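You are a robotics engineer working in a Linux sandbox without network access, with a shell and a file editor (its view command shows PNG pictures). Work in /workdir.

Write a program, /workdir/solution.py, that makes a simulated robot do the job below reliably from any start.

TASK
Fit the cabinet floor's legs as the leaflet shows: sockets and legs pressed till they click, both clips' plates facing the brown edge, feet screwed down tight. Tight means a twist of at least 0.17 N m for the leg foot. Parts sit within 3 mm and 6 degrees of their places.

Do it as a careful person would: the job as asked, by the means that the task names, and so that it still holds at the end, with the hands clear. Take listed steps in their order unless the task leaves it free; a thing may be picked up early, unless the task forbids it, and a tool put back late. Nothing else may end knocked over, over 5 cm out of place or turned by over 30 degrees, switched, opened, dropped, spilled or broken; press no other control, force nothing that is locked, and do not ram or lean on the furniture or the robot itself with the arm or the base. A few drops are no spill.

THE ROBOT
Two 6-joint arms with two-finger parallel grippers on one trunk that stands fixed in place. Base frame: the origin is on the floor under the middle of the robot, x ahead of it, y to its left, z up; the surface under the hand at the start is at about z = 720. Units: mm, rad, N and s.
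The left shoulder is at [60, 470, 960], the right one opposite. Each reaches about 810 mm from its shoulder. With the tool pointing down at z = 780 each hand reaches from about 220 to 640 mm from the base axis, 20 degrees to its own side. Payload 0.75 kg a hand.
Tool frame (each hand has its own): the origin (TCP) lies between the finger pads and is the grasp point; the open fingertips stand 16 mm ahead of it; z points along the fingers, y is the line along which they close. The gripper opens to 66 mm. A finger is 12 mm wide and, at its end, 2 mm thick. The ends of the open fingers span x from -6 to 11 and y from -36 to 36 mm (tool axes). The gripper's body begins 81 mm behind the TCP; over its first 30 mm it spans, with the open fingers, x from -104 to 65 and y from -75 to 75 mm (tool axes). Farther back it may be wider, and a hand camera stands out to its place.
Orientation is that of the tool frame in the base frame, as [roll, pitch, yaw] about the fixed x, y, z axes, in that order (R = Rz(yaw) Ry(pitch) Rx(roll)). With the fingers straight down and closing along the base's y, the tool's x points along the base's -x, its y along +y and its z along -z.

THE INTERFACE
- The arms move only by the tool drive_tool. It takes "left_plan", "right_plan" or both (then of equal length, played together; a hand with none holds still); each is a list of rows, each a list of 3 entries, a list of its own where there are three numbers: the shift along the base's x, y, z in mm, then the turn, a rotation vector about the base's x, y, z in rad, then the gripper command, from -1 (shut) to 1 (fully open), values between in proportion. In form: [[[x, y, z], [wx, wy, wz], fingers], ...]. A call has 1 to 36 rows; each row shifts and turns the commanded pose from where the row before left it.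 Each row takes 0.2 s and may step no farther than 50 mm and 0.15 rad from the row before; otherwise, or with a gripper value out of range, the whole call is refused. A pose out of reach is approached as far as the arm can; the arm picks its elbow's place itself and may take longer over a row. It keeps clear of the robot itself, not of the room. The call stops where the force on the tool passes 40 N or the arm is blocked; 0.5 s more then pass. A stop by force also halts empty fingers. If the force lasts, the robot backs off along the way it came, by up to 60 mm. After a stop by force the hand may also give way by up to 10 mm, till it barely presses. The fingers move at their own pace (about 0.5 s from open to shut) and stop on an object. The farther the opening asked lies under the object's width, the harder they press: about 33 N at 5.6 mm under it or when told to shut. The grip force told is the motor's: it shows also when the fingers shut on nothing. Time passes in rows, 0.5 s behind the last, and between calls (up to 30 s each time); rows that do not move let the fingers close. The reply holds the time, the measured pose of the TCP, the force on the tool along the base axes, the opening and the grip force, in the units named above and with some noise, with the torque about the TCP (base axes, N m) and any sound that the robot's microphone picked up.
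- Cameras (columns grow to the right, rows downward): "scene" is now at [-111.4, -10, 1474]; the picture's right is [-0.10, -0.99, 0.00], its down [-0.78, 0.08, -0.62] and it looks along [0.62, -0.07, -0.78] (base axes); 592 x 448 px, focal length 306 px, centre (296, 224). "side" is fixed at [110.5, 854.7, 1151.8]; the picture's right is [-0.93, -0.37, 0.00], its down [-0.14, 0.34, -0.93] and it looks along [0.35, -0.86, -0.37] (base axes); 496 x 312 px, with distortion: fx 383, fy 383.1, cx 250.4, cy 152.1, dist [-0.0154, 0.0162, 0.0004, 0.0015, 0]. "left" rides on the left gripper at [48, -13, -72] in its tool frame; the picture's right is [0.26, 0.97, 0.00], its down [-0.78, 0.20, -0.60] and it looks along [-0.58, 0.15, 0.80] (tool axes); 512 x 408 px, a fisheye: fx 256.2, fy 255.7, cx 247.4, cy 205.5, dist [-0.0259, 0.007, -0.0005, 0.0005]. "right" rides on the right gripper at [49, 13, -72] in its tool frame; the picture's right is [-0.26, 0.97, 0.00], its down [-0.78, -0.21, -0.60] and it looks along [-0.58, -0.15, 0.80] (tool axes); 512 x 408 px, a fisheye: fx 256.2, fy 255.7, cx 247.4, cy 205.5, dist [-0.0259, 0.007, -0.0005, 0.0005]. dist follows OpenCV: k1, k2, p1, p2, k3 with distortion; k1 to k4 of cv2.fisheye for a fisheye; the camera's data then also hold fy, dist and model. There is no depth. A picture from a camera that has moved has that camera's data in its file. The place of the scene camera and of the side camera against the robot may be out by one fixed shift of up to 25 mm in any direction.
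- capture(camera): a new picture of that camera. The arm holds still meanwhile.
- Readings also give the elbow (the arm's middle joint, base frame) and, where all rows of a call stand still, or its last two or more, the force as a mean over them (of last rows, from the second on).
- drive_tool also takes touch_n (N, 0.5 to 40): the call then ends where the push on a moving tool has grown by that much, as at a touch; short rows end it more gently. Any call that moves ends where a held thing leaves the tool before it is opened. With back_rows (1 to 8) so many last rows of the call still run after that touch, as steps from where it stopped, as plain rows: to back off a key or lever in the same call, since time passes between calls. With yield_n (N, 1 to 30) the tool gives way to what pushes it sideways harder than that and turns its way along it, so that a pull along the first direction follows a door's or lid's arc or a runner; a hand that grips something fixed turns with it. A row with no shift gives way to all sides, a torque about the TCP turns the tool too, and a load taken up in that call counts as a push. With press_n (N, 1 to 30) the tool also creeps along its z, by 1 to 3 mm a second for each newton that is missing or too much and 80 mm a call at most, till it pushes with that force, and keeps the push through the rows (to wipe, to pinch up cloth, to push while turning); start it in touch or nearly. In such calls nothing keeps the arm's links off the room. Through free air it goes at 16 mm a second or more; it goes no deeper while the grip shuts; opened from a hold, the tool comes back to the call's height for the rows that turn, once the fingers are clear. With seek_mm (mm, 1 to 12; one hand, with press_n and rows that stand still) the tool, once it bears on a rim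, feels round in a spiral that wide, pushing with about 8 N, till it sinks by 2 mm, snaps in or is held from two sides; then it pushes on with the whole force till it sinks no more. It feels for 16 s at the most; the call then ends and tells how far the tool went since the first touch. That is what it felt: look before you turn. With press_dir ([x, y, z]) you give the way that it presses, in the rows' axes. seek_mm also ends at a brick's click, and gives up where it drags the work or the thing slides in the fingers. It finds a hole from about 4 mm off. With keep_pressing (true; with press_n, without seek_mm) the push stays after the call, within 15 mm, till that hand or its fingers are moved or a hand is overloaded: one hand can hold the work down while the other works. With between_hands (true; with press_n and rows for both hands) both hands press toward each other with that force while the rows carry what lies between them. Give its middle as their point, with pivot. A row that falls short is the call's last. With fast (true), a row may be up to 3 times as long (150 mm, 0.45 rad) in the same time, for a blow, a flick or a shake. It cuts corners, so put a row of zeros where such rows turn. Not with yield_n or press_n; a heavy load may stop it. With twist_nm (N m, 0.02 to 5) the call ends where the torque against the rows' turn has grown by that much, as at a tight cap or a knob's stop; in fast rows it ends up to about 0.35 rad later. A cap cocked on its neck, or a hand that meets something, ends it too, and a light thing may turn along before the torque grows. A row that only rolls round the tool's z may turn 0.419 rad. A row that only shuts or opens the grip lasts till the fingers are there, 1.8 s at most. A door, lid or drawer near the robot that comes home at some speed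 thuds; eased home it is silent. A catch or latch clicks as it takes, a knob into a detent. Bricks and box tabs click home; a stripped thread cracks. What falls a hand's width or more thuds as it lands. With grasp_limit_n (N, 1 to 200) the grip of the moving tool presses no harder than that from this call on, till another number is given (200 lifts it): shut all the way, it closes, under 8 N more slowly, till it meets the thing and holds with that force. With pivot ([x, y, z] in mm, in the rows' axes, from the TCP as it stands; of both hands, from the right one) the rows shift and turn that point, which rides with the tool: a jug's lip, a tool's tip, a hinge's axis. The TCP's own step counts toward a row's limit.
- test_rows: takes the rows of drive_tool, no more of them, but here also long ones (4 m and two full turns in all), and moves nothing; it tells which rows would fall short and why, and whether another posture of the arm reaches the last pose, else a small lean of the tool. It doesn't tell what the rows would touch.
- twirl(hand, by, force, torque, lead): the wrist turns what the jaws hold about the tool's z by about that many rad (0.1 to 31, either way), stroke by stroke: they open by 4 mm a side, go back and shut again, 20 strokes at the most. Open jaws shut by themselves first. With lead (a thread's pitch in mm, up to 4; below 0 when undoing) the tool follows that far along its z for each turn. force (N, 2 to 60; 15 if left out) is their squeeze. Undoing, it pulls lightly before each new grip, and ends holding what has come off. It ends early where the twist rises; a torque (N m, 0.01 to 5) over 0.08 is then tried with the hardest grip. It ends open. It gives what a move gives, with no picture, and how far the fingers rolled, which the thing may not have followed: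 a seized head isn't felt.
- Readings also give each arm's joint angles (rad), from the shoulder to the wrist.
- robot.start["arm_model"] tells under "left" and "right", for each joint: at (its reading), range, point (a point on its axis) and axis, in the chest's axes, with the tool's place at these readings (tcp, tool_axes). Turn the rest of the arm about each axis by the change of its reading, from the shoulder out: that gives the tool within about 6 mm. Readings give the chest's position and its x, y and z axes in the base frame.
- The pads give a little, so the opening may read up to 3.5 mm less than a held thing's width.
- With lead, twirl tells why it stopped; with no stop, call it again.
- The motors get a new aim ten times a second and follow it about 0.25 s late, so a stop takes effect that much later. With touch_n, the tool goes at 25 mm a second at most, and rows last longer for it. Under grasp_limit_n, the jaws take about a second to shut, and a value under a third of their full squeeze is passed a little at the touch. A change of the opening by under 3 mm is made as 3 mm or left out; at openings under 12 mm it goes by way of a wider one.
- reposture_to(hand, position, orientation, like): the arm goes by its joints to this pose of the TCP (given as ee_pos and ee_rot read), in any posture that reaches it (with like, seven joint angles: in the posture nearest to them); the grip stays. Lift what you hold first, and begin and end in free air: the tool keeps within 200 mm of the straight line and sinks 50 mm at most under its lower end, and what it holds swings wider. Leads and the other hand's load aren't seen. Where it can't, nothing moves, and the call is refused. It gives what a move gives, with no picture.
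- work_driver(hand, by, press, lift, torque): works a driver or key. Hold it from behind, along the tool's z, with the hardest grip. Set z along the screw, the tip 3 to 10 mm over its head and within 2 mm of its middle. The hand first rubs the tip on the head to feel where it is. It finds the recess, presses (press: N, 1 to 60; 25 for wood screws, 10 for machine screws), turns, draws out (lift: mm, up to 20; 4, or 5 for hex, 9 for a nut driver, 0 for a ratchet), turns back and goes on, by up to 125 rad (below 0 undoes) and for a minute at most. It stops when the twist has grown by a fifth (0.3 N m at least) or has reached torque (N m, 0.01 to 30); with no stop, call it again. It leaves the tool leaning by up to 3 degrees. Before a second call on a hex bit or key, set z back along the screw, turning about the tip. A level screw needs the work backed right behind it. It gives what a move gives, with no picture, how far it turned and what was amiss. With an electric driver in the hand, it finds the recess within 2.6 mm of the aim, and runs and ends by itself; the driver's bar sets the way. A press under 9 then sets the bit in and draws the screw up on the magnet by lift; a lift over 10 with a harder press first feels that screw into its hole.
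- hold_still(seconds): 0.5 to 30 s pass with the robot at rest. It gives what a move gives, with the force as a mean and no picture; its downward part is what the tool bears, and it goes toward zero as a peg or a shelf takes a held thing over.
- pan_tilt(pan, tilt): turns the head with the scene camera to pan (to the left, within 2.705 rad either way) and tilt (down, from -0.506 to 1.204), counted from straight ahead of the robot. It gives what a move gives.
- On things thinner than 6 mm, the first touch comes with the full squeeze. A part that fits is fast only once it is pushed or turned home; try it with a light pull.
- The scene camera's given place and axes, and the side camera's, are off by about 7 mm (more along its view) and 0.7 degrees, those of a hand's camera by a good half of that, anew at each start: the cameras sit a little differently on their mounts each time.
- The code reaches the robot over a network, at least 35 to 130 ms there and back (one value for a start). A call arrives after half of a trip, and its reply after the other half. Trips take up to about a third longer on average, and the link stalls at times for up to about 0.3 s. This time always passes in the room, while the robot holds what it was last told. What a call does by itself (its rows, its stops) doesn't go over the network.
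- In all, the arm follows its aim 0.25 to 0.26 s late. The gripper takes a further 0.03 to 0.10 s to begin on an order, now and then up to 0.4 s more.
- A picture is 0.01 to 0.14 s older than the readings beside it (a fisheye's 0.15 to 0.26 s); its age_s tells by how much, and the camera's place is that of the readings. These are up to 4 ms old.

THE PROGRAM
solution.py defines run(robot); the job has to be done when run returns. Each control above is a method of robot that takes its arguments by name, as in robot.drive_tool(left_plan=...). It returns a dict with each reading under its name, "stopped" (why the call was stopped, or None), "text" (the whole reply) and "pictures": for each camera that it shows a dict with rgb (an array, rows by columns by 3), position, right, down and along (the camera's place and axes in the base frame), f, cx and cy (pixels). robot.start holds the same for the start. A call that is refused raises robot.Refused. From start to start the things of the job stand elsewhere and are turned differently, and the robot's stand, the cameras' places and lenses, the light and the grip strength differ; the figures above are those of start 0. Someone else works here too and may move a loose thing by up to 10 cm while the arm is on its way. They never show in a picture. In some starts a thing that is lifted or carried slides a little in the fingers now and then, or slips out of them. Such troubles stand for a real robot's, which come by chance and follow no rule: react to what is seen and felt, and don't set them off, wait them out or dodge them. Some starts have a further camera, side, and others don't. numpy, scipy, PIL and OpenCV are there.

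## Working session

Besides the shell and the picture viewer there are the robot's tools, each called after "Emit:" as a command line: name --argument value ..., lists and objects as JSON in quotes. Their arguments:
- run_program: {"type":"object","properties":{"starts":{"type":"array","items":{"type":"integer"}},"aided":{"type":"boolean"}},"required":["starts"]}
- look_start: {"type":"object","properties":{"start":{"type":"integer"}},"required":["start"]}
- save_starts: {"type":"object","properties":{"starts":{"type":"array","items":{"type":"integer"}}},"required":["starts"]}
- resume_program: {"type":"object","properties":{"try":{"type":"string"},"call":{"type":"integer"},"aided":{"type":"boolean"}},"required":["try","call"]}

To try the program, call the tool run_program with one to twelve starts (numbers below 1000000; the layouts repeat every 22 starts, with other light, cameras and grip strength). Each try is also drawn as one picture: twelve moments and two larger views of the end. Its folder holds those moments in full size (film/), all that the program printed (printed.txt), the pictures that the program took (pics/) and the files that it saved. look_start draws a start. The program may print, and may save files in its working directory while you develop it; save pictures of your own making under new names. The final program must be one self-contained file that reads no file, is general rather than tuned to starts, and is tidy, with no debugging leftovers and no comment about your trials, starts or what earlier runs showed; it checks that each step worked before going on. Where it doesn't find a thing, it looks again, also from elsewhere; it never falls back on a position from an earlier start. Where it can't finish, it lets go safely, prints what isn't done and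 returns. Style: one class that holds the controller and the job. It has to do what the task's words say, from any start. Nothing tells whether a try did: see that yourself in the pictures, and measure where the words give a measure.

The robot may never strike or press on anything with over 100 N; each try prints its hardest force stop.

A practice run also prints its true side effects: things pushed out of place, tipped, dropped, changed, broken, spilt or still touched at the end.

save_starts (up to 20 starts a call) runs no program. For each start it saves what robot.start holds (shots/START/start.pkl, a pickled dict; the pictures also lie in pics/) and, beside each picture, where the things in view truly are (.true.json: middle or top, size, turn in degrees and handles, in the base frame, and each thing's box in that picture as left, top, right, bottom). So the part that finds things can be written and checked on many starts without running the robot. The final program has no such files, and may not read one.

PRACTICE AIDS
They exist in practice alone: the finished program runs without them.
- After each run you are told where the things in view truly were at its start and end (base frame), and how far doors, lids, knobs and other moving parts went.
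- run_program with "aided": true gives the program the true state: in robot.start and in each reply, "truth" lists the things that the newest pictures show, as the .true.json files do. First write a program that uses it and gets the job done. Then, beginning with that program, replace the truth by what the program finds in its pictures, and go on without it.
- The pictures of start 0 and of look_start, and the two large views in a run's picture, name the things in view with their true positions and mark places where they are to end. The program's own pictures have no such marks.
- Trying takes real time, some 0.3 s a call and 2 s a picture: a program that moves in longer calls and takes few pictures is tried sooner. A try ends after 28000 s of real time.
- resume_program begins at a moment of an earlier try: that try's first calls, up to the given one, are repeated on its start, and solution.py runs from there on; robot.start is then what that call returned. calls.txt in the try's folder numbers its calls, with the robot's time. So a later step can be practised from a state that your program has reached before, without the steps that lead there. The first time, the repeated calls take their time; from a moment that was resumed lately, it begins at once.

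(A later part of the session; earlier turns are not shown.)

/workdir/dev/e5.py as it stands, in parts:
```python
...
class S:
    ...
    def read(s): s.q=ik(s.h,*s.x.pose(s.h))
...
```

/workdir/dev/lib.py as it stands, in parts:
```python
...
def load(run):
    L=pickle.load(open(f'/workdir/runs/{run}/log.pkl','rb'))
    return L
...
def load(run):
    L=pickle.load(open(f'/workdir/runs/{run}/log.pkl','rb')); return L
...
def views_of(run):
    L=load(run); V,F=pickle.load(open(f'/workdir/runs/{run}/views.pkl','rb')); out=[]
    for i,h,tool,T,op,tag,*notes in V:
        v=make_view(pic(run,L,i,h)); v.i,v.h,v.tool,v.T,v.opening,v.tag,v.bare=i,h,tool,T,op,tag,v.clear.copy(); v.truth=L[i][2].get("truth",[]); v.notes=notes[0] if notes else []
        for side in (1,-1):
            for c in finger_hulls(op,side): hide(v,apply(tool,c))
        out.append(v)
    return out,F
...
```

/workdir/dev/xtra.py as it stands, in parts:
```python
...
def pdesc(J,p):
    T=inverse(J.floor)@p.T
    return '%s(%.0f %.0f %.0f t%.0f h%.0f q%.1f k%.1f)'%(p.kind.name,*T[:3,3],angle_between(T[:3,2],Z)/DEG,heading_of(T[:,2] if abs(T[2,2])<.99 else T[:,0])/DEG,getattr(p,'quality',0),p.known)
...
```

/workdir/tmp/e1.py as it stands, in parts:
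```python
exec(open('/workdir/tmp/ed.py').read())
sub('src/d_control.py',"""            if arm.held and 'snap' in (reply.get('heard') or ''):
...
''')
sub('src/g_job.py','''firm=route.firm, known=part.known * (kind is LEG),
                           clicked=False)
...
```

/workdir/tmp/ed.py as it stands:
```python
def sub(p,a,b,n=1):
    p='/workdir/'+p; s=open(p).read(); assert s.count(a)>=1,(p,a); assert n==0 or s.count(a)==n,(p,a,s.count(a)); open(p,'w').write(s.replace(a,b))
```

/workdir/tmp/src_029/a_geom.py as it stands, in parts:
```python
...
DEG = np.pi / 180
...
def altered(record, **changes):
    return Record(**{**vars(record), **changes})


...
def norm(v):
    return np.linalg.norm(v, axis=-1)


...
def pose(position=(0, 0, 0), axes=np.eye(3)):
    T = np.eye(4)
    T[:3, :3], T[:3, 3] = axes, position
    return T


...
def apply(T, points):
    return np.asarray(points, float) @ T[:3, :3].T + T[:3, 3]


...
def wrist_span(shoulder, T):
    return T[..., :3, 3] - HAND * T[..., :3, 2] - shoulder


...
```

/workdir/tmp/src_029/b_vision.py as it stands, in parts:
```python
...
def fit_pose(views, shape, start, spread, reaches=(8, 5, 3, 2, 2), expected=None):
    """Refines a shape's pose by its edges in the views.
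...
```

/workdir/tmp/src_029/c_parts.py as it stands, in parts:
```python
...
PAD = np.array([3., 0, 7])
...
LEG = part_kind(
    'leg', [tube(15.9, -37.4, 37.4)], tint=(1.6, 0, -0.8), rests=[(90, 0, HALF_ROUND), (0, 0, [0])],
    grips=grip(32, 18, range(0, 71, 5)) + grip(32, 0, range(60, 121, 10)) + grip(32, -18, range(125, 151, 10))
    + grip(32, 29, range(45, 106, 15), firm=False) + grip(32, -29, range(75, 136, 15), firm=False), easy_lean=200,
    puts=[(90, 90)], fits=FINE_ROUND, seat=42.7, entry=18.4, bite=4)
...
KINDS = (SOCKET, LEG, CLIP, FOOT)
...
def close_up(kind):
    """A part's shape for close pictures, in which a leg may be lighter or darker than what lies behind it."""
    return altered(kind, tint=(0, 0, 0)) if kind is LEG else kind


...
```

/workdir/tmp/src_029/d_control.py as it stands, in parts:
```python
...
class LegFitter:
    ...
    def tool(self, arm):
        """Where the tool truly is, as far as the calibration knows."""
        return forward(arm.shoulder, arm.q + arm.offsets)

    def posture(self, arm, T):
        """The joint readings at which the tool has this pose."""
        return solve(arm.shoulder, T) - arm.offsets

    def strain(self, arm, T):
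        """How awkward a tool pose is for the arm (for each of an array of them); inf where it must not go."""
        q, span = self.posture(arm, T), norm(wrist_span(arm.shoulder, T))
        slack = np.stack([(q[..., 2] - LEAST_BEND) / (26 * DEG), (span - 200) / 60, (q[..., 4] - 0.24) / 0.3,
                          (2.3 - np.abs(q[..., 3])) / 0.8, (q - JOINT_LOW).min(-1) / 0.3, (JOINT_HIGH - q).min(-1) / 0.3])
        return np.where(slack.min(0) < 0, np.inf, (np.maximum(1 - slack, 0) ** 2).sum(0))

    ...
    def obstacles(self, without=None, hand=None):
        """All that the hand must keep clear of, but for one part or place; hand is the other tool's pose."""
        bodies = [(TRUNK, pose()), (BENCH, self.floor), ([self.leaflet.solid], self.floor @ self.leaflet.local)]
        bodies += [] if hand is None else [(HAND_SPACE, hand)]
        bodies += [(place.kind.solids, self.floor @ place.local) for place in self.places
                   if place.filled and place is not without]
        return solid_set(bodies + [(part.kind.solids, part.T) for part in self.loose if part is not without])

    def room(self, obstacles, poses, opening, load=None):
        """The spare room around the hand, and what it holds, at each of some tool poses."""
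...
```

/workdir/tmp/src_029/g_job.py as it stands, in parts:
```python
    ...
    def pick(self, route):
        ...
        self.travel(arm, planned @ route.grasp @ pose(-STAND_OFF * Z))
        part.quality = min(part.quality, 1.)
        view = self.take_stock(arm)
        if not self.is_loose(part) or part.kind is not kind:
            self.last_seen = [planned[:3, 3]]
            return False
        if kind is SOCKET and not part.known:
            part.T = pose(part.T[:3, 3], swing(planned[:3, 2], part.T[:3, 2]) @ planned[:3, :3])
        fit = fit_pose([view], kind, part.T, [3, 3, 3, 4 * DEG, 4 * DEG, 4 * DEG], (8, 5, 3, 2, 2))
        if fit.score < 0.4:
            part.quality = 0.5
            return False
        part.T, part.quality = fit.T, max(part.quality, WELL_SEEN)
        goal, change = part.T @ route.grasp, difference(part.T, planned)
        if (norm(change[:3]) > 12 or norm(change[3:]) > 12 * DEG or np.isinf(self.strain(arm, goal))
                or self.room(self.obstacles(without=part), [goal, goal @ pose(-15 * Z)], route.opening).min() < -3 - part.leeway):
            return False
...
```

```bash
cd /workdir && sed -n '/== leg 3/,$p' runs/029_start76/out.txt | grep -v "push\|home\|sink\|floor 0" | cut -c1-220 | head -120
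```

```text
[196] == leg 3  real 797 
[196]   next 0.6s right cost 4.0 leg(127 -224 -4 t87 h155 q1.7 k0.9) lean 60 op 43 -> goal [  68. -140.   43.] tilt 0 tool head 1 lean 60
[199]   pick False score 0.37 [-0.18  1.02  2.62  1.01  2.04  1.65] 42.9
[199] == leg 3  real 807 
[199]   examine leg(127 -223 -1 t85 h157 q0.5 k0.9) 0
[201]   -> leg(127 -223 -4 t89 h158 q1.6 k1.9)
[201]   next 0.7s right cost 4.6 leg(127 -223 -4 t89 h158 q1.6 k1.9) lean 60hi op 50 -> goal [  68. -140.   43.] tilt 0 tool head -104 lean 60
[207]   pick True score 0.56 [ 0.21 -0.17  0.38  0.01  0.03 -0.6 ] 30.4
[207] == leg 3  real 826 held
[207]   insert head -104 lean 60 strain 0.1
[210]   hold 0.84 [ 0.85 -0.08 -1.3   0.14 -0.19  0.24]
[212]   hold 0.85 [ 0.03 -0.02 -0.03  0.03  0.02  0.05]
[216]   inserted 5.4
[225]   inspect 0.75 True [-0.25 -0.41 -0.68  0.19  0.21 -0.07]
[225] == leg 1  real 885 
[225]   next 4.4s left cost 1.4 leg(-119 560 -15 t89 h161 q2.0 k0.7) lean 90 op 50 -> goal [-65.  40.  16.] tilt 90 tool head -150 lean 0
[232]   pick True score 0.86 [ 0.49 -0.3   1.57 -0.02 -0.05 -0.57] 30.2
[232] == leg 1  real 906 held
[232]   put left cost 1.0 held lean 90 op 0 -> goal [-65.  40.  16.] tilt 90 tool head -150 lean 0
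[235]   hold 0.71 [ 0.83 -0.1   0.12  0.   -0.41 -0.15]
[238]   settle 1.8 in 3 dF [ 6.5 -6.2 -3.1]
[242] == leg 1  real 935 
[242]   next 0.6s right cost 1.0 leg(-68 42 16 t89 h-151 q1.7 k0.7) lean 45 op 50 -> goal [ -68. -140.   43.] tilt 0 tool head -29 lean 45
[252]   pick True score 0.84 [-0.77  2.54 -0.05  0.6  -1.05  0.26] 30.9
[252] == leg 1  real 956 held
[252]   insert head -29 lean 45 strain 0.0
[255]   hold 0.80 [-0.99  0.16 -0.4  -1.22 -1.44  1.17]
[257]   hold 0.80 [ 0.03  0.03 -0.04 -0.08 -0.03  0.08]
[263]   inserted 4.4
[272]   inspect 0.70 True [ 0.28 -0.36  0.94 -0.21 -0.4   0.07]
[272] == leg 2  real 1030 
[272]   next 0.3s left cost 5.3 leg(187 336 -14 t91 h101 q2.0 k0.0) lean 60 op 43 -> goal [ 68. 140.  43.] tilt 0 tool head -74 lean 60
[272]   examine leg(187 336 -14 t91 h101 q2.0 k0.0) 0
[275]   -> leg(187 336 -14 t89 h-79 q2.0 k1.0)
[275] == leg 2  real 1039 
[275]   next 3.0s right cost 3.6 leg(151 -324 -3 t96 h76 q2.0 k0.0) lean 125 op 50 -> goal [-65.  40.  16.] tilt 90 tool head 75 lean 35
[275]   examine leg(151 -324 -3 t96 h76 q2.0 k0.0) 0
[278]   -> leg(151 -324 -3 t84 h-104 q2.0 k1.0)
[278] == leg 2  real 1051 
[278]   next 2.7s right cost 2.5 leg(151 -324 -3 t84 h-104 q2.0 k1.0) lean 65 op 50 -> goal [-65. -40.  16.] tilt 90 tool head -180 lean 25
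[285]   settle 2.5 in 4 dF [-1.1  0.   8.9]
[287]   pick True score 0.72 [ 0.46  2.46 -2.    5.01 -0.85  3.27] 30.9
[287] == leg 2  real 1078 held
[287]   put right cost 1.0 held lean 65 op 0 -> goal [-65. -40.  16.] tilt 90 tool head -180 lean 25
[289] SETBACK the leg slipped out of the fingers
[291] == leg 2  real 1094 
[291]   search
[294]   stock +leg(-57 -24 12 t90 h179 q1.6 k0.9)
[294]   searched short 0
[294]   next 0.5s left cost 1.0 leg(-57 -24 12 t90 h179 q1.6 k0.9) lean 45 op 50 -> goal [ 68. 140.  43.] tilt 0 tool head -74 lean 45
[300]   pick True score 0.90 [-0.7  -0.23  2.18 -0.   -0.16 -0.  ] 30.6
[300] == leg 2  real 1118 held
[300]   insert head -74 lean 45 strain 0.0
[303]   hold 0.82 [ 0.41 -0.1  -1.45  0.31 -1.33 -0.3 ]
[305]   hold 0.81 [ 0.08  0.   -0.08  0.13  0.04 -0.12]
[314]   inserted 6.0
[322]   inspect 0.65 True [-1.61 -0.68  0.25  0.41  0.    0.15]
[322] == leg 0  real 1189 
[322]   next 1.6s left cost 5.3 leg(187 336 -14 t89 h-79 q2.0 k1.0) lean 100 op 43 -> goal [-65.  40.  16.] tilt 90 tool head -150 lean 10
[329]   pick True score 0.83 [-0.31  0.11  0.02  1.52  0.33  0.66] 30.5
[329] == leg 0  real 1202 held
[329]   put left cost 1.1 held lean 100 op 0 -> goal [-65.  40.  16.] tilt 90 tool head -150 lean 10
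[330] SETBACK the leg slipped out of the fingers
[332] == leg 0  real 1211 
[332]   search
[334]   stock +leg(312 311 -15 t89 h-39 q1.3 k0.4)
[334]   searched short 0
[334]   next 0.1s None
[334]   next 0.2s None
[334] == leg 0  real 1215 
[334]   examine clip(4 239 -10 t5 h-30 q1.0 k0.0) 0
[336]   -> clip(4 239 -10 t5 h-29 q2.6 k0.0)
[336]   examine foot(-86 477 -15 t7 h0 q1.0 k0.0) 0
[338]   -> foot(-86 477 -15 t5 h0 q2.0 k0.0)
[338]   examine foot(119 460 -15 t49 h84 q1.0 k0.0) 0
[340]   -> foot(119 460 -14 t50 h84 q1.9 k0.0)
[340]   examine foot(-59 -399 -3 t4 h0 q1.0 k0.0) 0
[343]   -> foot(-59 -400 -3 t9 h6 q2.2 k0.0)
[343]   examine leg(312 311 -15 t89 h-39 q0.6 k0.4) 0
[343]   -> leg(312 311 -15 t89 h-39 q0.6 k0.4)
[343]   examine leg(312 311 -15 t89 h-39 q0.6 k0.4) 1
[343]   -> leg(312 311 -15 t89 h-39 q0.6 k0.4)
[343]   search
[350]   stock +foot(-207 345 -5 t88 h147 q0.4 k0.0)
[352]   stock +leg(311 310 -14 t93 h141 q0.2 k0.0)
[352]   examine foot(-207 345 -5 t88 h147 q0.4 k0.0) 0
[354]   stock -foot(-207 345 -5 t88 h147 q0.4 k0.0)
[354]   -> foot(-207 345 -5 t88 h147 q0.4 k0.0)
[354]   examine leg(311 310 -14 t93 h141 q0.2 k0.0) 0
[354]   -> leg(311 310 -14 t93 h141 q0.2 k0.0)
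[354]   examine leg(311 310 -14 t93 h141 q0.2 k0.0) 1
[354]   -> leg(311 310 -14 t93 h141 q0.2 k0.0)
[356]   stock +leg(312 311 -15 t90 h-38 q1.5 k0.5)
[356]   searched short 0
[356]   next 0.1s None
[356]   next 0.1s None
[356] == leg 0  real 1256 
[356]   examine clip(4 239 -10 t5 h-29 q1.0 k0.0) 0
[358]   -> clip(4 239 -10 t6 h-29 q2.5 k0.0)
[358]   examine foot(-87 477 -14 t3 h0 q1.0 k0.0) 0
[360]   -> foot(-86 477 -15 t5 h0 q1.9 k0.0)
[360]   examine foot(119 460 -14 t50 h84 q1.0 k0.0) 0
[362]   -> foot(119 460 -14 t50 h84 q1.9 k0.0)
[362]   examine foot(-59 -400 -3 t9 h6 q1.0 k0.0) 0
[365]   -> foot(-59 -400 -2 t9 h4 q2.2 k0.0)
[365]   examine leg(312 311 -15 t90 h-38 q0.6 k0.5) 0
[365]   -> leg(312 311 -15 t90 h-38 q0.6 k0.5)
[365]   examine leg(312 311 -15 t90 h-38 q0.6 k0.5) 1
[365]   -> leg(312 311 -15 t90 h-38 q0.6 k0.5)
[365]   search
[374]   stock +leg(310 310 -13 t93 h140 q0.2 k0.0)
[374]   examine leg(310 310 -13 t93 h140 q0.2 k0.0) 0
[374]   -> leg(310 310 -13 t93 h140 q0.2 k0.0)
[374]   examine leg(310 310 -13 t93 h140 q0.2 k0.0) 1
[374]   -> leg(310 310 -13 t93 h140 q0.2 k0.0)
[376]   stock +leg(312 310 -15 t89 h-39 q1.5 k0.5)
[376]   searched short 0
[376]   next 0.1s None
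[376]   next 0.2s None
[378] END
```

```bash
cd /workdir && ls runs/029_start76/state*.pkl | tail -8; sed -n 177,232p runs/029_start75/out.txt | cut -c1-200; cat dev/r2.py | head -40
```

```text
runs/029_start76/state329.pkl
runs/029_start76/state332.pkl
runs/029_start76/state334.pkl
runs/029_start76/state356.pkl
runs/029_start76/state378.pkl
runs/029_start76/state67.pkl
runs/029_start76/state74.pkl
runs/029_start76/state95.pkl
[305] == leg 0  real 1169 
[305]   next 1.7s left cost 5.2 leg(3 260 -1 t91 h-40 q1.6 k0.2) lean 80 op 50 -> goal [-65.  40.  16.] tilt 90 tool head -210 lean 10
[305]   examine leg(3 260 -1 t91 h-40 q1.6 k0.2) 0
[307]   -> leg(3 260 -1 t91 h-40 q1.6 k1.1)
[307] == leg 0  real 1175 
[307]   next 1.7s left cost 5.2 leg(3 260 -1 t91 h-40 q1.6 k1.1) lean 80 op 50 -> goal [-65.  40.  16.] tilt 90 tool head -210 lean 10
[309]   pick False score 0.28 [0. 0. 0. 0. 0. 0.] 50.0
[309] == leg 0  real 1181 
[309]   examine leg(3 260 -1 t91 h-40 q0.5 k1.1) 0
[311]   -> leg(4 257 -4 t87 h-39 q1.4 k2.1)
[311]   next 1.6s left cost 8.2 leg(4 257 -4 t87 h-39 q1.4 k2.1) lean 80 op 50 -> goal [-65.  40.  16.] tilt 90 tool head -210 lean 10
[313]   pick False score 0.25 [0. 0. 0. 0. 0. 0.] 50.0
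[313] == leg 0  real 1191 
[313]   examine leg(4 257 -4 t87 h-39 q0.5 k2.1) 0
[315]   -> leg(5 256 -4 t87 h-39 q1.3 k3.1)
[315]   next 2.0s left cost 11.5 leg(5 256 -4 t87 h-39 q1.3 k3.1) lean 80 op 50 -> goal [-65.  40.  16.] tilt 90 tool head -210 lean 10
[317]   pick False score 0.28 [0. 0. 0. 0. 0. 0.] 50.0
[317] == leg 0  real 1201 
[317]   examine leg(5 256 -4 t87 h-39 q0.5 k3.1) 0
[319]   -> leg(5 257 -4 t88 h-39 q1.4 k4.1)
[319]   next 3.3s left cost 14.6 leg(5 257 -4 t88 h-39 q1.4 k4.1) lean 80 op 50 -> goal [-65.  40.  16.] tilt 90 tool head -210 lean 10
[321]   pick False score 0.28 [0. 0. 0. 0. 0. 0.] 50.0
[321] == leg 0  real 1213 
[321]   examine leg(5 257 -4 t88 h-39 q0.5 k4.1) 0
[323]   -> leg(4 256 -4 t88 h-39 q1.3 k5.1)
[323]   next 2.1s left cost 17.4 leg(4 256 -4 t88 h-39 q1.3 k5.1) lean 80 op 50 -> goal [-65.  40.  16.] tilt 90 tool head -210 lean 10
[325]   pick False score 0.28 [0. 0. 0. 0. 0. 0.] 50.0
[325] == leg 0  real 1224 
[325]   examine leg(4 256 -4 t88 h-39 q0.5 k5.1) 0
[327]   -> leg(5 257 -3 t87 h-40 q1.3 k6.1)
[327]   next 3.5s left cost 19.9 leg(5 257 -3 t87 h-40 q1.3 k6.1) lean 80 op 50 -> goal [-65.  40.  16.] tilt 90 tool head -210 lean 10
[329]   pick False score 0.27 [0. 0. 0. 0. 0. 0.] 50.0
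[329] == leg 0  real 1237 
[329]   examine leg(5 257 -3 t87 h-40 q0.5 k6.1) 0
[331]   -> leg(5 257 -4 t88 h-39 q1.3 k7.1)
[331]   next 2.1s left cost 23.3 leg(5 257 -4 t88 h-39 q1.3 k7.1) lean 80 op 50 -> goal [-65.  40.  16.] tilt 90 tool head -210 lean 10
[333]   pick False score 0.27 [0. 0. 0. 0. 0. 0.] 50.0
[333] == leg 0  real 1250 
[333]   examine leg(5 257 -4 t88 h-39 q0.5 k7.1) 0
[335]   -> leg(5 256 -4 t87 h-39 q1.3 k7.9)
[335]   next 2.3s left cost 26.6 leg(5 256 -4 t87 h-39 q1.3 k7.9) lean 80 op 50 -> goal [-65.  40.  16.] tilt 90 tool head -210 lean 10
[337]   pick False score 0.29 [0. 0. 0. 0. 0. 0.] 50.0
[337] == leg 0  real 1261 
[337]   examine leg(5 256 -4 t87 h-39 q0.5 k7.9) 0
[339]   -> leg(5 257 -4 t88 h-39 q1.3 k8.9)
[339]   next 2.2s left cost 29.5 leg(5 257 -4 t88 h-39 q1.3 k8.9) lean 80 op 50 -> goal [-65.  40.  16.] tilt 90 tool head -210 lean 10
[341]   pick False score 0.30 [-1.14  2.57  2.37  1.89  2.31 -1.95] 50.0
[341] == leg 0  real 1272 
[341]   examine leg(4 259 -2 t91 h-41 q0.5 k8.9) 0
[343]   -> leg(4 256 -4 t88 h-39 q1.3 k9.9)
[343]   next 2.3s left cost 32.5 leg(4 256 -4 t88 h-39 q1.3 k9.9) lean 80 op 50 -> goal [-65.  40.  16.] tilt 90 tool head -210 lean 10
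[345]   pick False score 0.28 [0. 0. 0. 0. 0. 0.] 50.0
[345] == leg 0  real 1283 
[345]   examine leg(4 256 -4 t88 h-39 q0.5 k9.9) 0
[347]   -> leg(4 257 -4 t88 h-39 q1.3 k10.9)
[347]   next 2.4s left cost 35.2 leg(4 257 -4 t88 h-39 q1.3 k10.9) lean 80 op 50 -> goal [-65.  40.  16.] tilt 90 tool head -210 lean 10
PARTS='abc'
exec(open('/workdir/dev/lib.py').read())
run=sys.argv[1]; ids=[int(a) for a in sys.argv[2].split(',')]
half=int(sys.argv[3]) if len(sys.argv)>3 else 0
V,F=views_of(run); K={k.name:k for k in KINDS}; ims=[]
for v in V:
    if v.i not in ids: continue
    fits=[]; t=''
    for n,T in v.notes:
        if n in K: f=fit_pose([v],K[n],T,[1e-3]*3+[1e-5]*3,(2,)); fits.append(f); t+=' %s %.2f'%(n,f.score) if f.count else ''
        elif n=='floor': fits.append(fit_pose([v],floor_shape(),T,[1e-3]*3+[1e-5]*3,(2,)))
    v.rgb=255*(v.rgb/255)**.7
    if half:
        c=project(v,min((T for n,T in v.notes if n in K),key=lambda T:norm(T[:3,3]-v.tool[:3,3]))[:3,3]).astype(int); sc=max(1,round(210/half))
        ims.append(label(draw(v,fits,(c[0]-half,c[1]-half,c[0]+half,c[1]+half),sc),'%d %s%s'%(v.i,v.tag.split('/')[0],t[:30])))
    else: ims.append(label(draw(v,fits,None,1),'%d %s%s'%(v.i,v.tag.split('/')[0],t[:40])))
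sheet(ims,3)
```

```bash
cd /workdir && python3 dev/r2.py 029_start75 309,311,313 && ls tmp/*.png | head
```

```text
tmp/a.png
tmp/b.png
tmp/c.png
tmp/d.png
tmp/g0.png
tmp/g1.png
tmp/g2.png
tmp/g3.png
```

View /workdir/tmp/a.png

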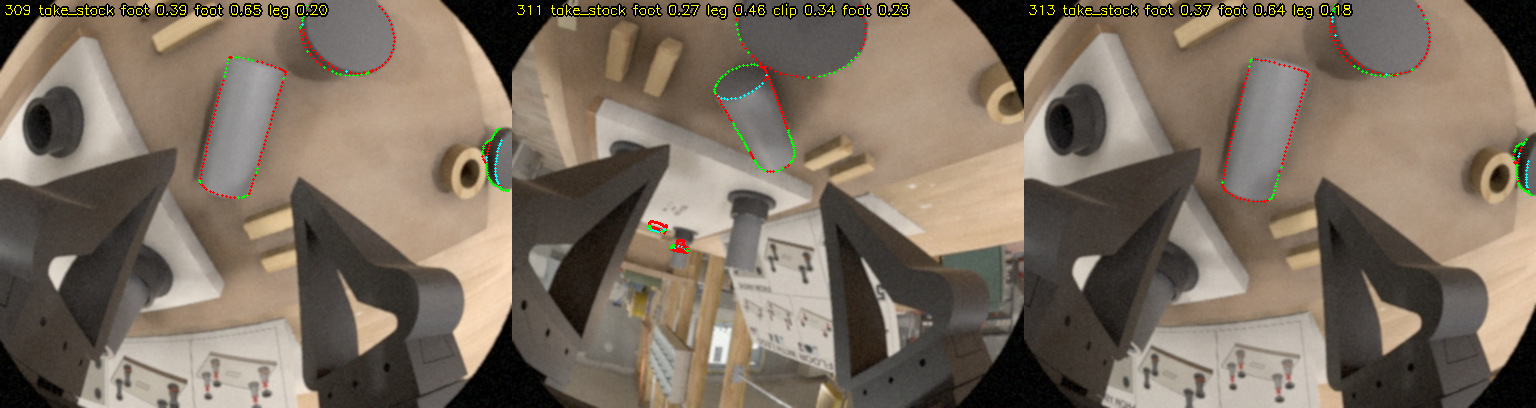

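```bash
cd /workdir && cat dev/lib.py | head -60; cat > dev/lt1.py <<'E'
PARTS='abc'
exec(open('/workdir/dev/lib.py').read())
import glob,re
rows=[]
for d in sorted(glob.glob('runs/02[89]_start*')):
    run=d.split('/')[1]; V,F=views_of(run); L=pickle.load(open(d+'/log.pkl','rb')); seen=0
    for v in V:
        if not v.tag.startswith('take_stock/pick'): continue
        n,T=min(v.notes,key=lambda nt:norm(nt[1][:3,3]-apply(v.tool,[3,0,62])))
        if n!='leg': continue
        seen+=1
        if seen>9: break
        r=[]
        for tint in ((1.6,0,-.8),(0,0,0),(1.2,0,-1.2),(1.3,0,-1.0)):
            f=fit_pose([v],altered(LEG,tint=tint),T,[3,3,3,4*DEG,4*DEG,4*DEG],(8,5,3,2,2)); r.append(f)
        rows.append([f.score for f in r]+[norm(f.T[:3,3]-r[0].T[:3,3]) for f in r[1:]])
        if r[0].score<.55: print(run,v.i,np.round(rows[-1],2))
rows=np.array(rows); print(len(rows)); print(np.percentile(rows,[2,10,50,90],axis=0).round(2))
E
timeout 550 python3 dev/lt1.py
```

```text
import pickle,time,sys,glob,json,os
for _f in sorted(glob.glob('/workdir/src/[a-z]_*.py')): 
    if os.path.basename(_f)[0] in globals().get('PARTS','ab'): exec(compile(open(_f).read(),_f,'exec'))
np.set_printoptions(precision=2, suppress=True, linewidth=170)
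def load(run):
    L=pickle.load(open(f'/workdir/runs/{run}/log.pkl','rb'))
    return L
def draw(view,fits,crop=None,sc=2,gain=1):
    im=np.clip(view.rgb*gain,0,255).astype(np.uint8)[...,::-1]
    x0,y0,x1,y1=crop or (0,0,im.shape[1],im.shape[0])
    im=cv2.resize(cv2.copyMakeBorder(im,300,300,300,300,0)[y0+300:y1+300,x0+300:x1+300],None,fx=sc,fy=sc,interpolation=cv2.INTER_CUBIC)
    for f in fits:
        for u,a,b in zip(project(view,f.edges.points),f.agrees,f.edges.bounding):
            cv2.circle(im,(int((u[0]-x0+.5)*sc),int((u[1]-y0+.5)*sc)),1,((0,255,0) if b else (255,255,0)) if a>.4 else (0,0,255),-1)
    return im
def label(im,t):
    for i,l in enumerate(str(t).split('\n')): cv2.putText(im,l,(4,14+14*i),0,.45,(0,0,0),3); cv2.putText(im,l,(4,14+14*i),0,.45,(0,255,255),1)
    return im
def sheet(ims,cols,out='/workdir/tmp/a.png'):
    h=max(i.shape[0] for i in ims); w=max(i.shape[1] for i in ims)
    ims=[cv2.copyMakeBorder(i,0,h-i.shape[0],0,w-i.shape[1],0) for i in ims]
    while len(ims)%cols: ims.append(np.zeros_like(ims[0]))
    cv2.imwrite(out,np.vstack([np.hstack(ims[i:i+cols]) for i in range(0,len(ims),cols)]))
def load(run):
    L=pickle.load(open(f'/workdir/runs/{run}/log.pkl','rb')); return L
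def pic(run,L,i,cam):
    p=dict(L[i][2]['pictures'][cam])
    if 'rgb' not in p: p['rgb']=cv2.imread(f'/workdir/runs/{run}/pics/{i:03d}_{cam}.png')[...,::-1]
    return p
def views_of(run):
    L=load(run); V,F=pickle.load(open(f'/workdir/runs/{run}/views.pkl','rb')); out=[]
    for i,h,tool,T,op,tag,*notes in V:
        v=make_view(pic(run,L,i,h)); v.i,v.h,v.tool,v.T,v.opening,v.tag,v.bare=i,h,tool,T,op,tag,v.clear.copy(); v.truth=L[i][2].get("truth",[]); v.notes=notes[0] if notes else []
        for side in (1,-1):
            for c in finger_hulls(op,side): hide(v,apply(tool,c))
        out.append(v)
    return out,F
def pic(run,L,i,cam):
    p=dict(L[i][2]['pictures'][cam])
    if 'rgb' not in p:
        k=sum(1 for n,kw,o in L[:i+1] if cam in (o.get('pictures') or {}))
        fs=sorted(glob.glob(f'/workdir/runs/{run}/pics/*_{cam}.png'),key=lambda f:int(os.path.basename(f).split('_')[0]))
        n=sum(1 for n,kw,o in L if cam in (o.get('pictures') or {}))
        p['rgb']=cv2.imread(fs[k-1+len(fs)-n])[...,::-1]
    return p
028_start68 209 [0.44 0.7  0.57 0.47 1.23 3.31 0.58]
028_start68 323 [0.51 0.7  0.75 0.63 1.14 1.1  0.97]
028_start68 339 [0.48 0.76 0.76 0.64 1.32 0.77 0.58]
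028_start69 232 [0.51 0.77 0.73 0.64 1.15 1.26 1.41]
028_start69 289 [0.38 0.69 0.44 0.4  0.89 0.28 0.29]
028_start70 279 [0.42 0.72 0.75 0.61 0.36 0.04 0.11]
028_start72 286 [0.4  0.64 0.7  0.51 0.94 3.3  1.15]
028_start72 290 [0.54 0.76 0.7  0.62 0.97 0.4  0.24]
028_start73 677 [0.45 0.85 0.84 0.63 0.3  0.92 1.07]
028_start73 702 [0.49 0.59 0.55 0.46 2.6  2.99 0.28]
028_start77 276 [0.47 0.78 0.68 0.52 1.12 0.79 0.17]
028_start77 301 [0.41 0.82 0.82 0.62 0.86 0.28 0.27]
028_start79 283 [0.45 0.72 0.67 0.5  1.74 2.36 1.83]
028_start81 239 [0.54 0.81 0.75 0.65 0.76 0.65 0.1 ]
028_start84 251 [0.48 0.81 0.8  0.64 0.59 0.62 0.21]
028_start84 336 [0.55 0.81 0.74 0.65 0.85 0.39 0.19]
028_start85 233 [0.51 0.73 0.67 0.6  0.89 0.4  0.06]
028_start85 259 [0.4  0.84 0.88 0.67 1.83 1.83 1.42]
029_start71 209 [0.5  0.8  0.75 0.61 1.82 1.88 1.01]
029_start71 282 [0.37 0.71 0.47 0.37 1.9  1.3  0.69]
029_start71 286 [0.43 0.78 0.55 0.42 3.22 2.75 0.5 ]
029_start73 308 [0.49 0.79 0.8  0.53 1.58 2.55 1.7 ]
029_start74 224 [0.42 0.78 0.6  0.51 0.38 0.21 0.28]
029_start74 267 [0.51 0.81 0.81 0.65 0.23 0.08 0.09]
029_start74 311 [0.53 0.77 0.75 0.64 1.18 0.85 0.28]
029_start75 211 [0.48 0.83 0.75 0.59 2.29 2.27 1.33]
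029_start75 237 [0.34 0.76 0.71 0.47 0.81 0.82 0.68]
029_start75 241 [0.38 0.77 0.74 0.51 0.56 0.82 0.94]
029_start75 309 [0.28 0.8  0.64 0.42 0.69 0.57 0.4 ]
029_start75 313 [0.25 0.78 0.61 0.4  2.04 1.69 1.21]
029_start75 317 [0.28 0.78 0.61 0.41 2.25 2.14 1.13]
029_start75 321 [0.28 0.79 0.64 0.43 1.23 1.51 0.93]
029_start76 199 [0.37 0.84 0.71 0.51 0.91 0.86 0.6 ]
029_start78 298 [0.42 0.81 0.69 0.55 0.94 1.1  0.27]
029_start78 322 [0.43 0.81 0.75 0.56 1.59 1.64 1.26]
029_start80 291 [0.53 0.83 0.79 0.63 1.13 1.   0.06]
029_start82 245 [0.5  0.79 0.79 0.63 0.16 0.2  0.29]
029_start83 237 [0.2  0.45 0.75 0.31 2.49 4.96 2.9 ]
029_start83 244 [0.53 0.77 0.77 0.65 1.09 1.37 0.57]
029_start83 265 [0.35 0.82 0.65 0.41 4.95 4.89 1.22]
029_start83 272 [0.45 0.85 0.71 0.57 0.64 0.72 0.1 ]
029_start86 231 [0.43 0.73 0.7  0.57 0.19 0.08 0.13]
029_start86 262 [0.48 0.82 0.8  0.66 1.3  1.   0.29]
029_start86 312 [0.38 0.7  0.53 0.41 0.74 0.76 1.51]
029_start86 316 [0.22 0.8  0.66 0.4  0.62 0.6  0.66]
029_start86 367 [0.39 0.72 0.59 0.45 1.43 1.39 0.43]
029_start87 343 [0.52 0.78 0.68 0.59 0.2  0.07 0.06]
150
[[0.27 0.6  0.23 0.4  0.03 0.05 0.02]
 [0.4  0.7  0.39 0.48 0.07 0.09 0.05]
 [0.67 0.79 0.75 0.7  0.62 0.56 0.21]
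 [0.85 0.85 0.86 0.83 1.6  1.76 1.13]]
```

```bash
cd /workdir && cat > dev/lt2.py <<'E'
PARTS='abc'
exec(open('/workdir/dev/lib.py').read())
from multiprocessing import Pool
K={k.name:k for k in KINDS}; N={'leg':'cabinet leg','socket':'leg socket','foot':'leg foot','clip':'toe-kick clip'}
def one(d):
    run=d.split('/')[1]; V,F=views_of(run); rows=[]
    for v in V[:260]:
        if not v.tag.startswith('take_stock/pick') or not v.notes: continue
        n,T=min(v.notes,key=lambda nt:norm(nt[1][:3,3]-apply(v.tool,[3,0,62])))
        tr=[t for t in v.truth if t['name']==N[n] and norm(t['centre']-T[:3,3])<20]
        if not tr or sum(r[0]==n for r in rows)>8: continue
        sp=[3,3,3,4*DEG,4*DEG,4*DEG]; k=K[n]
        a=fit_pose([v],k,T,sp,(8,5,3,2,2)); b=fit_pose([v],altered(k,tint=(0,0,0)),T,sp,(8,5,3,2,2)); c=fit_pose([v],altered(k,tint=(0,0,0)),a.T,sp,(5,3,2,2),T)
        rows.append((n,run,v.i,[f.score for f in(a,b,c)],[(f.T[:3,3]-tr[0]['centre'])@v.tool[:3,:3] for f in(a,b,c)],[f.T[2,2] for f in(a,b,c)]))
    return rows
with Pool(6) as p: rows=sum(p.map(one,sorted(glob.glob('runs/02[89]_start*'))),[])
for n in K:
    R=[r for r in rows if r[0]==n]; S=np.array([r[3] for r in R]); E=np.array([r[4] for r in R])
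    print(n,len(R),'score pct',np.percentile(S,[1,5,50],axis=0).round(2).tolist())
    for j in range(3): print('   err tool xyz median',np.median(E[:,j],0),'std',E[:,j].std(0),'p95',np.percentile(np.abs(E[:,j]-np.median(E[:,j],0)),95,axis=0))
E
nproc; OMP_NUM_THREADS=1 timeout 570 python3 dev/lt2.py
```

```text
2
socket 109 score pct [[0.56, 0.57, 0.57], [0.65, 0.63, 0.63], [0.77, 0.72, 0.72]]
   err tool xyz median [-0.13  0.33 -0.56] std [3.87 3.57 1.71] p95 [7.63 6.95 3.7 ]
   err tool xyz median [-0.1   0.34 -0.67] std [3.87 3.58 1.72] p95 [7.65 6.98 3.74]
   err tool xyz median [-0.1   0.33 -0.68] std [3.87 3.57 1.72] p95 [7.65 6.97 3.74]
leg 149 score pct [[0.23, 0.58, 0.58], [0.35, 0.67, 0.67], [0.67, 0.79, 0.79]]
   err tool xyz median [ 0.13 -0.16  0.8 ] std [3.82 3.67 2.71] p95 [8.17 7.73 5.18]
   err tool xyz median [ 0.22 -0.16  0.39] std [3.85 3.64 2.56] p95 [8.29 7.87 5.1 ]
   err tool xyz median [ 0.22 -0.16  0.27] std [3.84 3.64 2.55] p95 [8.29 7.87 5.21]
clip 56 score pct [[0.56, 0.69, 0.69], [0.62, 0.7, 0.71], [0.76, 0.78, 0.78]]
   err tool xyz median [-0.9  -0.26 -0.08] std [7.37 4.68 1.84] p95 [14.    9.94  3.94]
   err tool xyz median [-0.94 -0.3  -0.1 ] std [7.41 4.68 1.76] p95 [14.18  9.85  3.79]
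   err tool xyz median [-0.95 -0.31 -0.09] std [7.41 4.68 1.77] p95 [14.17  9.85  3.78]
foot 99 score pct [[0.61, 0.65, 0.65], [0.64, 0.67, 0.67], [0.82, 0.76, 0.76]]
   err tool xyz median [ 0.65  0.82 -0.22] std [4.11 5.03 1.79] p95 [ 8.13 10.67  3.4 ]
   err tool xyz median [ 0.65  0.83 -0.34] std [4.12 5.03 1.85] p95 [ 8.13 10.64  3.76]
   err tool xyz median [ 0.74  0.83 -0.34] std [4.12 5.03 1.85] p95 [ 8.14 10.65  3.78]
```

```bash
cd /workdir && python3 - <<'E'
exec(open('/workdir/tmp/ed.py').read())
sub('src/g_job.py',"fit = fit_pose([view], kind, part.T, [3, 3, 3,","fit = fit_pose([view], close_up(kind), part.T, [3, 3, 3,")
E
dev/mk.sh full.py; cat > tmp/t1.py <<'E'
p=[p for p in J.loose if p.kind is LEG][0]; arm=J.arms[0]; print(pdesc(J,p),p.T[:3,3],arm.shoulder,arm.offsets/DEG,p.leeway)
G=LEG.grasps.T; G=np.r_[G,G@pose(-6.5*Z)]; W=p.T@G
q=J.posture(arm,W); span=norm(wrist_span(arm.shoulder,W)); lean=np.arccos(-W[:,2,2])/DEG; slant=np.abs(W[:,2,1])
for k in np.argsort(span+1000*(slant>.8)+1000*(lean>85))[:30]:
    print('span %.0f el %.0f lean %.0f slant %.2f'%(span[k],q[k,2]/DEG,lean[k],slant[k]),q[k]/DEG,'h',apply(G[k],PAD)[2].round(),'strain',J.strain(arm,W[k]),'room',J.room(J.obstacles(without=p),[W[k]],43),J.room(J.obstacles(without=p),[W[k]],39))
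E
timeout 500 python3 dev/mock.py 029_start76 378 /workdir/tmp/t1.py | cut -c1-200
```

```text
leg(312 310 -15 t89 h-39 q0.6 k0.5) [820.94 357.87 734.59] [ 60. 470. 960.] [ 1.01 -0.2   0.38 -1.5   1.77 -0.21] 3
span 570 el 51 lean 63 slant 0.75 [ -9.93  72.29  50.67 131.79   6.64 103.49] h -34.0 strain inf room [-20.94] [-19.45]
span 571 el 50 lean 63 slant 0.75 [-10.42  72.36  49.86 125.79   6.52 -70.72] h -34.0 strain inf room [-21.99] [-20.5]
span 575 el 48 lean 68 slant 0.75 [  -7.38   75.6    47.75 -159.2    10.6    36.4 ] h -23.0 strain inf room [-28.36] [-28.36]
span 575 el 48 lean 68 slant 0.75 [  -7.88   75.28   47.69 -160.79   10.11 -142.26] h -23.0 strain inf room [-27.15] [-26.09]
span 576 el 47 lean 63 slant 0.75 [ -9.85  74.25  47.03 122.23   5.61 113.18] h -29.0 strain inf room [-23.94] [-22.45]
span 578 el 46 lean 63 slant 0.75 [-10.34  74.36  46.14 115.2    5.63 -59.98] h -29.0 strain inf room [-24.99] [-23.5]
span 579 el 45 lean 54 slant 0.55 [  -7.33   72.24   45.16  -17.43    6.74 -116.7 ] h -34.0 strain inf room [-10.29] [-10.29]
span 579 el 45 lean 63 slant 0.75 [-10.47  74.82  45.09 110.5    5.52 124.69] h -23.0 strain inf room [-21.29] [-21.29]
span 581 el 44 lean 63 slant 0.75 [-10.96  74.98  44.11 103.29   5.71 -48.28] h -23.0 strain inf room [-21.84] [-20.35]
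span 581 el 44 lean 54 slant 0.55 [ -7.75  72.4   44.06 -13.58   7.53  59.21] h -34.0 strain inf room [-8.73] [-7.63]
span 581 el 44 lean 68 slant 0.75 [  -7.42   77.69   43.68 -155.91    8.73   33.01] h -18.0 strain inf room [-30.78] [-30.78]
span 581 el 44 lean 68 slant 0.75 [  -7.92   77.38   43.61 -157.59    8.22 -145.54] h -18.0 strain inf room [-28.51] [-28.51]
span 582 el 43 lean 62 slant 0.55 [ -5.33  75.67  43.04 -90.02   9.69 -43.71] h -23.0 strain inf room [-28.31] [-28.31]
span 583 el 43 lean 62 slant 0.55 [ -5.75  75.38  42.76 -87.38   9.33 133.41] h -23.0 strain inf room [-15.24] [-14.15]
span 585 el 41 lean 54 slant 0.55 [  -7.36   74.5    41.16  -14.12    8.4  -120.07] h -29.0 strain inf room [-11.19] [-10.1]
span 585 el 41 lean 63 slant 0.75 [-10.4   77.1   40.81  94.75   5.06 140.6 ] h -18.0 strain inf room [-23.79] [-22.3]
span 587 el 40 lean 54 slant 0.55 [ -7.78  74.72  39.92 -11.04   9.29  56.62] h -29.0 strain inf room [-12.51] [-11.41]
span 587 el 40 lean 63 slant 0.75 [-10.88  77.33  39.7   87.4    5.49 -32.23] h -18.0 strain inf room [-24.84] [-23.35]
span 588 el 39 lean 54 slant 0.55 [  -7.91   75.29   38.64   -9.81    9.96 -124.69] h -23.0 strain inf room [-9.46] [-9.46]
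span 588 el 39 lean 62 slant 0.55 [ -5.46  78.07  38.53 -79.68   9.71 -54.32] h -18.0 strain inf room [-31.36] [-31.36]
span 589 el 38 lean 62 slant 0.55 [ -5.87  77.8   38.22 -76.68   9.46 122.44] h -18.0 strain inf room [-18.29] [-17.19]
span 590 el 37 lean 54 slant 0.55 [-8.32 75.6  37.24 -7.38 10.97 52.65] h -23.0 strain inf room [-9.7] [-9.7]
span 591 el 36 lean 55 slant 0.75 [-14.23  76.72  36.03  58.68  24.47 175.02] h -32.0 strain inf room [-32.35] [-32.35]
span 592 el 36 lean 57 slant 0.75 [-13.36  77.61  35.57  60.16  18.59 173.99] h -22.0 strain inf room [-33.83] [-33.83]
span 594 el 34 lean 54 slant 0.55 [  -7.93   78.08   33.55   -7.9    12.22 -126.66] h -18.0 strain inf room [-11.05] [-10.42]
span 595 el 33 lean 57 slant 0.75 [-13.8   78.62  32.96  57.05  19.79  -2.85] h -22.0 strain inf room [-24.83] [-24.83]
span 595 el 33 lean 55 slant 0.75 [-14.64  77.99  32.93  55.98  25.81  -2.12] h -32.0 strain inf room [-26.73] [-26.73]
span 595 el 33 lean 49 slant 0.31 [  -4.43   76.53   32.6   -28.71   24.95 -115.78] h -34.0 strain inf room [-11.54] [-11.54]
span 595 el 33 lean 58 slant 0.31 [ -3.03  79.25  32.54 -57.49  21.79 -88.01] h -23.0 strain inf room [-26.] [-26.]
span 596 el 32 lean 54 slant 0.55 [-8.34 78.55 31.83 -5.9  13.41 51.12] h -18.0 strain inf room [-12.36] [-12.25]
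```

```bash
cd /workdir && grep -n "!!\|SETBACK\|pick False\|inserted None\|None$" runs/029_start{71,73,74,78,80,82,83,86,87,88}/out.txt | grep -v "foot height" | cut -c1-190 | sed 's#runs/029_##; s#/out.txt##'
```

```text
start71:121:[246]   !! right stopped in row 3 (right hand): it sank and bears again, or is held from two sides; the commanded pose is now the measured one None [-2.3 -1.4  5
start71:155:[282]   pick False score 0.37 [ 4.08  2.89 -0.65  3.71  0.11  1.85] 44.8
start71:171:[302]   !! left stopped in row 3 (left hand): it sank and bears again, or is held from two sides; the commanded pose is now the measured one None [-1.2  1.5  1.8
start73:31:[113] SETBACK the socket slipped out of the fingers
start73:137:[270]   !! right stopped in row 3 (right hand): it sank and bears again, or is held from two sides; the commanded pose is now the measured one None [-0.6 -1.5  3
start74:30:[112] SETBACK the socket slipped out of the fingers
start74:47:[141]   !! right stopped in row 3 (right hand): it sank and bears again, or is held from two sides; the commanded pose is now the measured one None [-1.4 -1.5  3.
start74:103:[224]   pick False score 0.42 [-1.44 -0.85  0.65  3.97 -6.27 -5.06] 42.9
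start74:232:[439]   pick False score 0.67 [ -0.35  -1.12  -0.94 -14.68  -4.78   0.52] 58.9
start78:82:[198]   pick False score 0.85 [-1.83 -0.89 -1.25 -1.14 -1.08  0.02] 59.6
start78:122:[255]   !! right stopped in row 3 (right hand): it sank and bears again, or is held from two sides; the commanded pose is now the measured one None [-1.9  0.2  2
start80:100:[204]   pick False score 0.37 [0. 0. 0. 0. 0. 0.] 49.9
start80:136:[251]   !! right stopped in row 3 (right hand): it sank and bears again, or is held from two sides; the commanded pose is now the measured one None [-0.8 -0.8  4
start80:162:[281]   !! left stopped in row 3 (left hand): it sank and bears again, or is held from two sides; the commanded pose is now the measured one None [ 0.3 -0.1  2.4
start80:178:[299] SETBACK the leg slipped out of the fingers
start82:135:[264]   !! right stopped in row 3 (right hand): it sank and bears again, or is held from two sides; the commanded pose is now the measured one None [-0.8 -0.6  4
start83:6:[73] SETBACK the socket slipped out of the fingers
start83:122:[237]   pick False score 0.20 [0. 0. 0. 0. 0. 0.] 49.9
start83:150:[265]   pick False score 0.35 [ 4.63 -0.28 -4.12 -0.58  5.46 -1.  ] 50.4
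start83:166:[285]   !! right stopped in row 3 (right hand): it sank and bears again, or is held from two sides; the commanded pose is now the measured one None [-0.9 -0.1  1
start83:180:[297]   pick False score 0.66 [0. 0. 0. 0. 0. 0.] 49.7
start86:53:[147] SETBACK the socket slipped out of the fingers
start86:72:[177]   !! left stopped in row 3 (left hand): it sank and bears again, or is held from two sides; the commanded pose is now the measured one None [-3.7  2.2  4.5]
start86:164:[307]   pick False score 0.62 [-1.63  0.33 -2.49  0.7  -0.2  -0.42] 42.9
start86:171:[312]   pick False score 0.38 [ 0.67  0.85 -0.07  2.37 -5.46  2.32] 50.2
start86:176:[316]   pick False score 0.22 [0. 0. 0. 0. 0. 0.] 50.2
start86:209:[367]   pick False score 0.39 [-1.64 -1.2  -1.51 -0.71  1.63 -1.24] 50.2
start86:214:[372]   pick False score 0.24 [0. 0. 0. 0. 0. 0.] 50.2
start86:219:[377]   pick False score 0.27 [0. 0. 0. 0. 0. 0.] 50.2
start86:348:[654] SETBACK the foot slipped out of the fingers
start87:18:[90]   !! right stopped in row 3 (right hand): it sank and bears again, or is held from two sides; the commanded pose is now the measured one None [1.5 1.1 0. ]
start87:216:[405]   pick False score 0.77 [0. 0. 0. 0. 0. 0.] 58.9
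start88:52:[139]   !! right stopped in row 3 (right hand): the force on the tool passed its limit at 41 N (the readings are from after the stop); the commanded pose is now t
start88:138:[267]   !! right stopped in row 3 (right hand): it sank and bears again, or is held from two sides; the commanded pose is now the measured one None [-1.3 -1.4  2
```

```bash
cd /workdir && sed -n 36,62p runs/029_start88/out.txt | cut -c1-250; python3 dev/r2.py 029_start83 237,265,297,244,272 
```

```text
[124]   hold 0.72 [ 0.65  0.08 -1.03  0.07 -4.99  0.02]
[124]   floor 0.94 188 [-0.11  0.19  1.27] [-0.13  0.23 -0.15] 
[126]   hold 0.76 [-0.65 -0.07  1.02 -0.03  4.85 -0.01]
[126]   floor 0.93 149 [0.02 0.2  1.66] [-0.14  0.37 -0.28] 
[128]   home 2 [ 0.39 -0.24 -0.99] 0.1 el 93
[129]   sink 7 [-1.03  3.23 -2.69] F [0.1 0.6 6.5]
[130]   sink 3 [-0.71  3.64 -3.08] F [-0.2  0.4 11. ]
[131]   sink 3 [-0.32  3.57 -3.48] F [-1.5 -0.9 18.6]
[131]   inserted 3.5
[132]   push 6 [-0.55  3.55  7.22] F [-1.3 -1.   8.6] 
[133]   push 11 [-0.52  3.48  7.2 ] F [-1.2 -0.8 14.2] 
[134]   push 16 [-0.59  3.43  6.99] F [-1.9 -2.3 18.1] 
[135]   push 21 [-0.9   3.06  4.69] F [ 1.6  0.9 23.8] 
[136]   push 26 [-0.8   3.06  4.59] F [ 1.7  0.5 32. ] 
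[137]   push 30 [-0.87  3.01  4.49] F [-0.1 -1.  31.6] 
[138]   push 34 [-0.88  3.04  4.38] F [ 0.9  0.1 37.9] 
[139]   !! right stopped in row 3 (right hand): the force on the tool passed its limit at 41 N (the readings are from after the stop); the commanded pose is now the measured one None [-0.2  0.4  0.1]
[139]   push 37 [-0.94  3.22  4.69] F [-0.2  0.4  0.1] 
[140]   push 0 [-1.08  2.92  5.39] F [-2.5 -1.9  0.2] 
[141]   hold 0.77 [ 2.77  0.47 -4.79 -0.04  0.34 -0.01]
[144]   hold 0.75 [ 0.11  0.03 -0.19  0.42 -1.44  0.1 ]
[144]   floor 0.96 242 [-0.39  0.01  1.07] [-0.11  0.23 -0.23] 
[145]   hold 0.76 [-0.01 -0.01  0.03  0.06 -0.02  0.02]
[149]   pegs spin 8.0 doubt 0.9 merit 9.2 rival -3.4 score 0.70 True [-0.2 -1.  -0.2]
[149]   insert head -270 lean 14 strain 0.0
[152]   hold 0.77 [ 0.03  0.01 -0.06  0.01  0.18  0.  ]
[152]   floor 0.94 130 [0.   0.37 1.3 ] [-0.19 -0.03 -0.17] 
```

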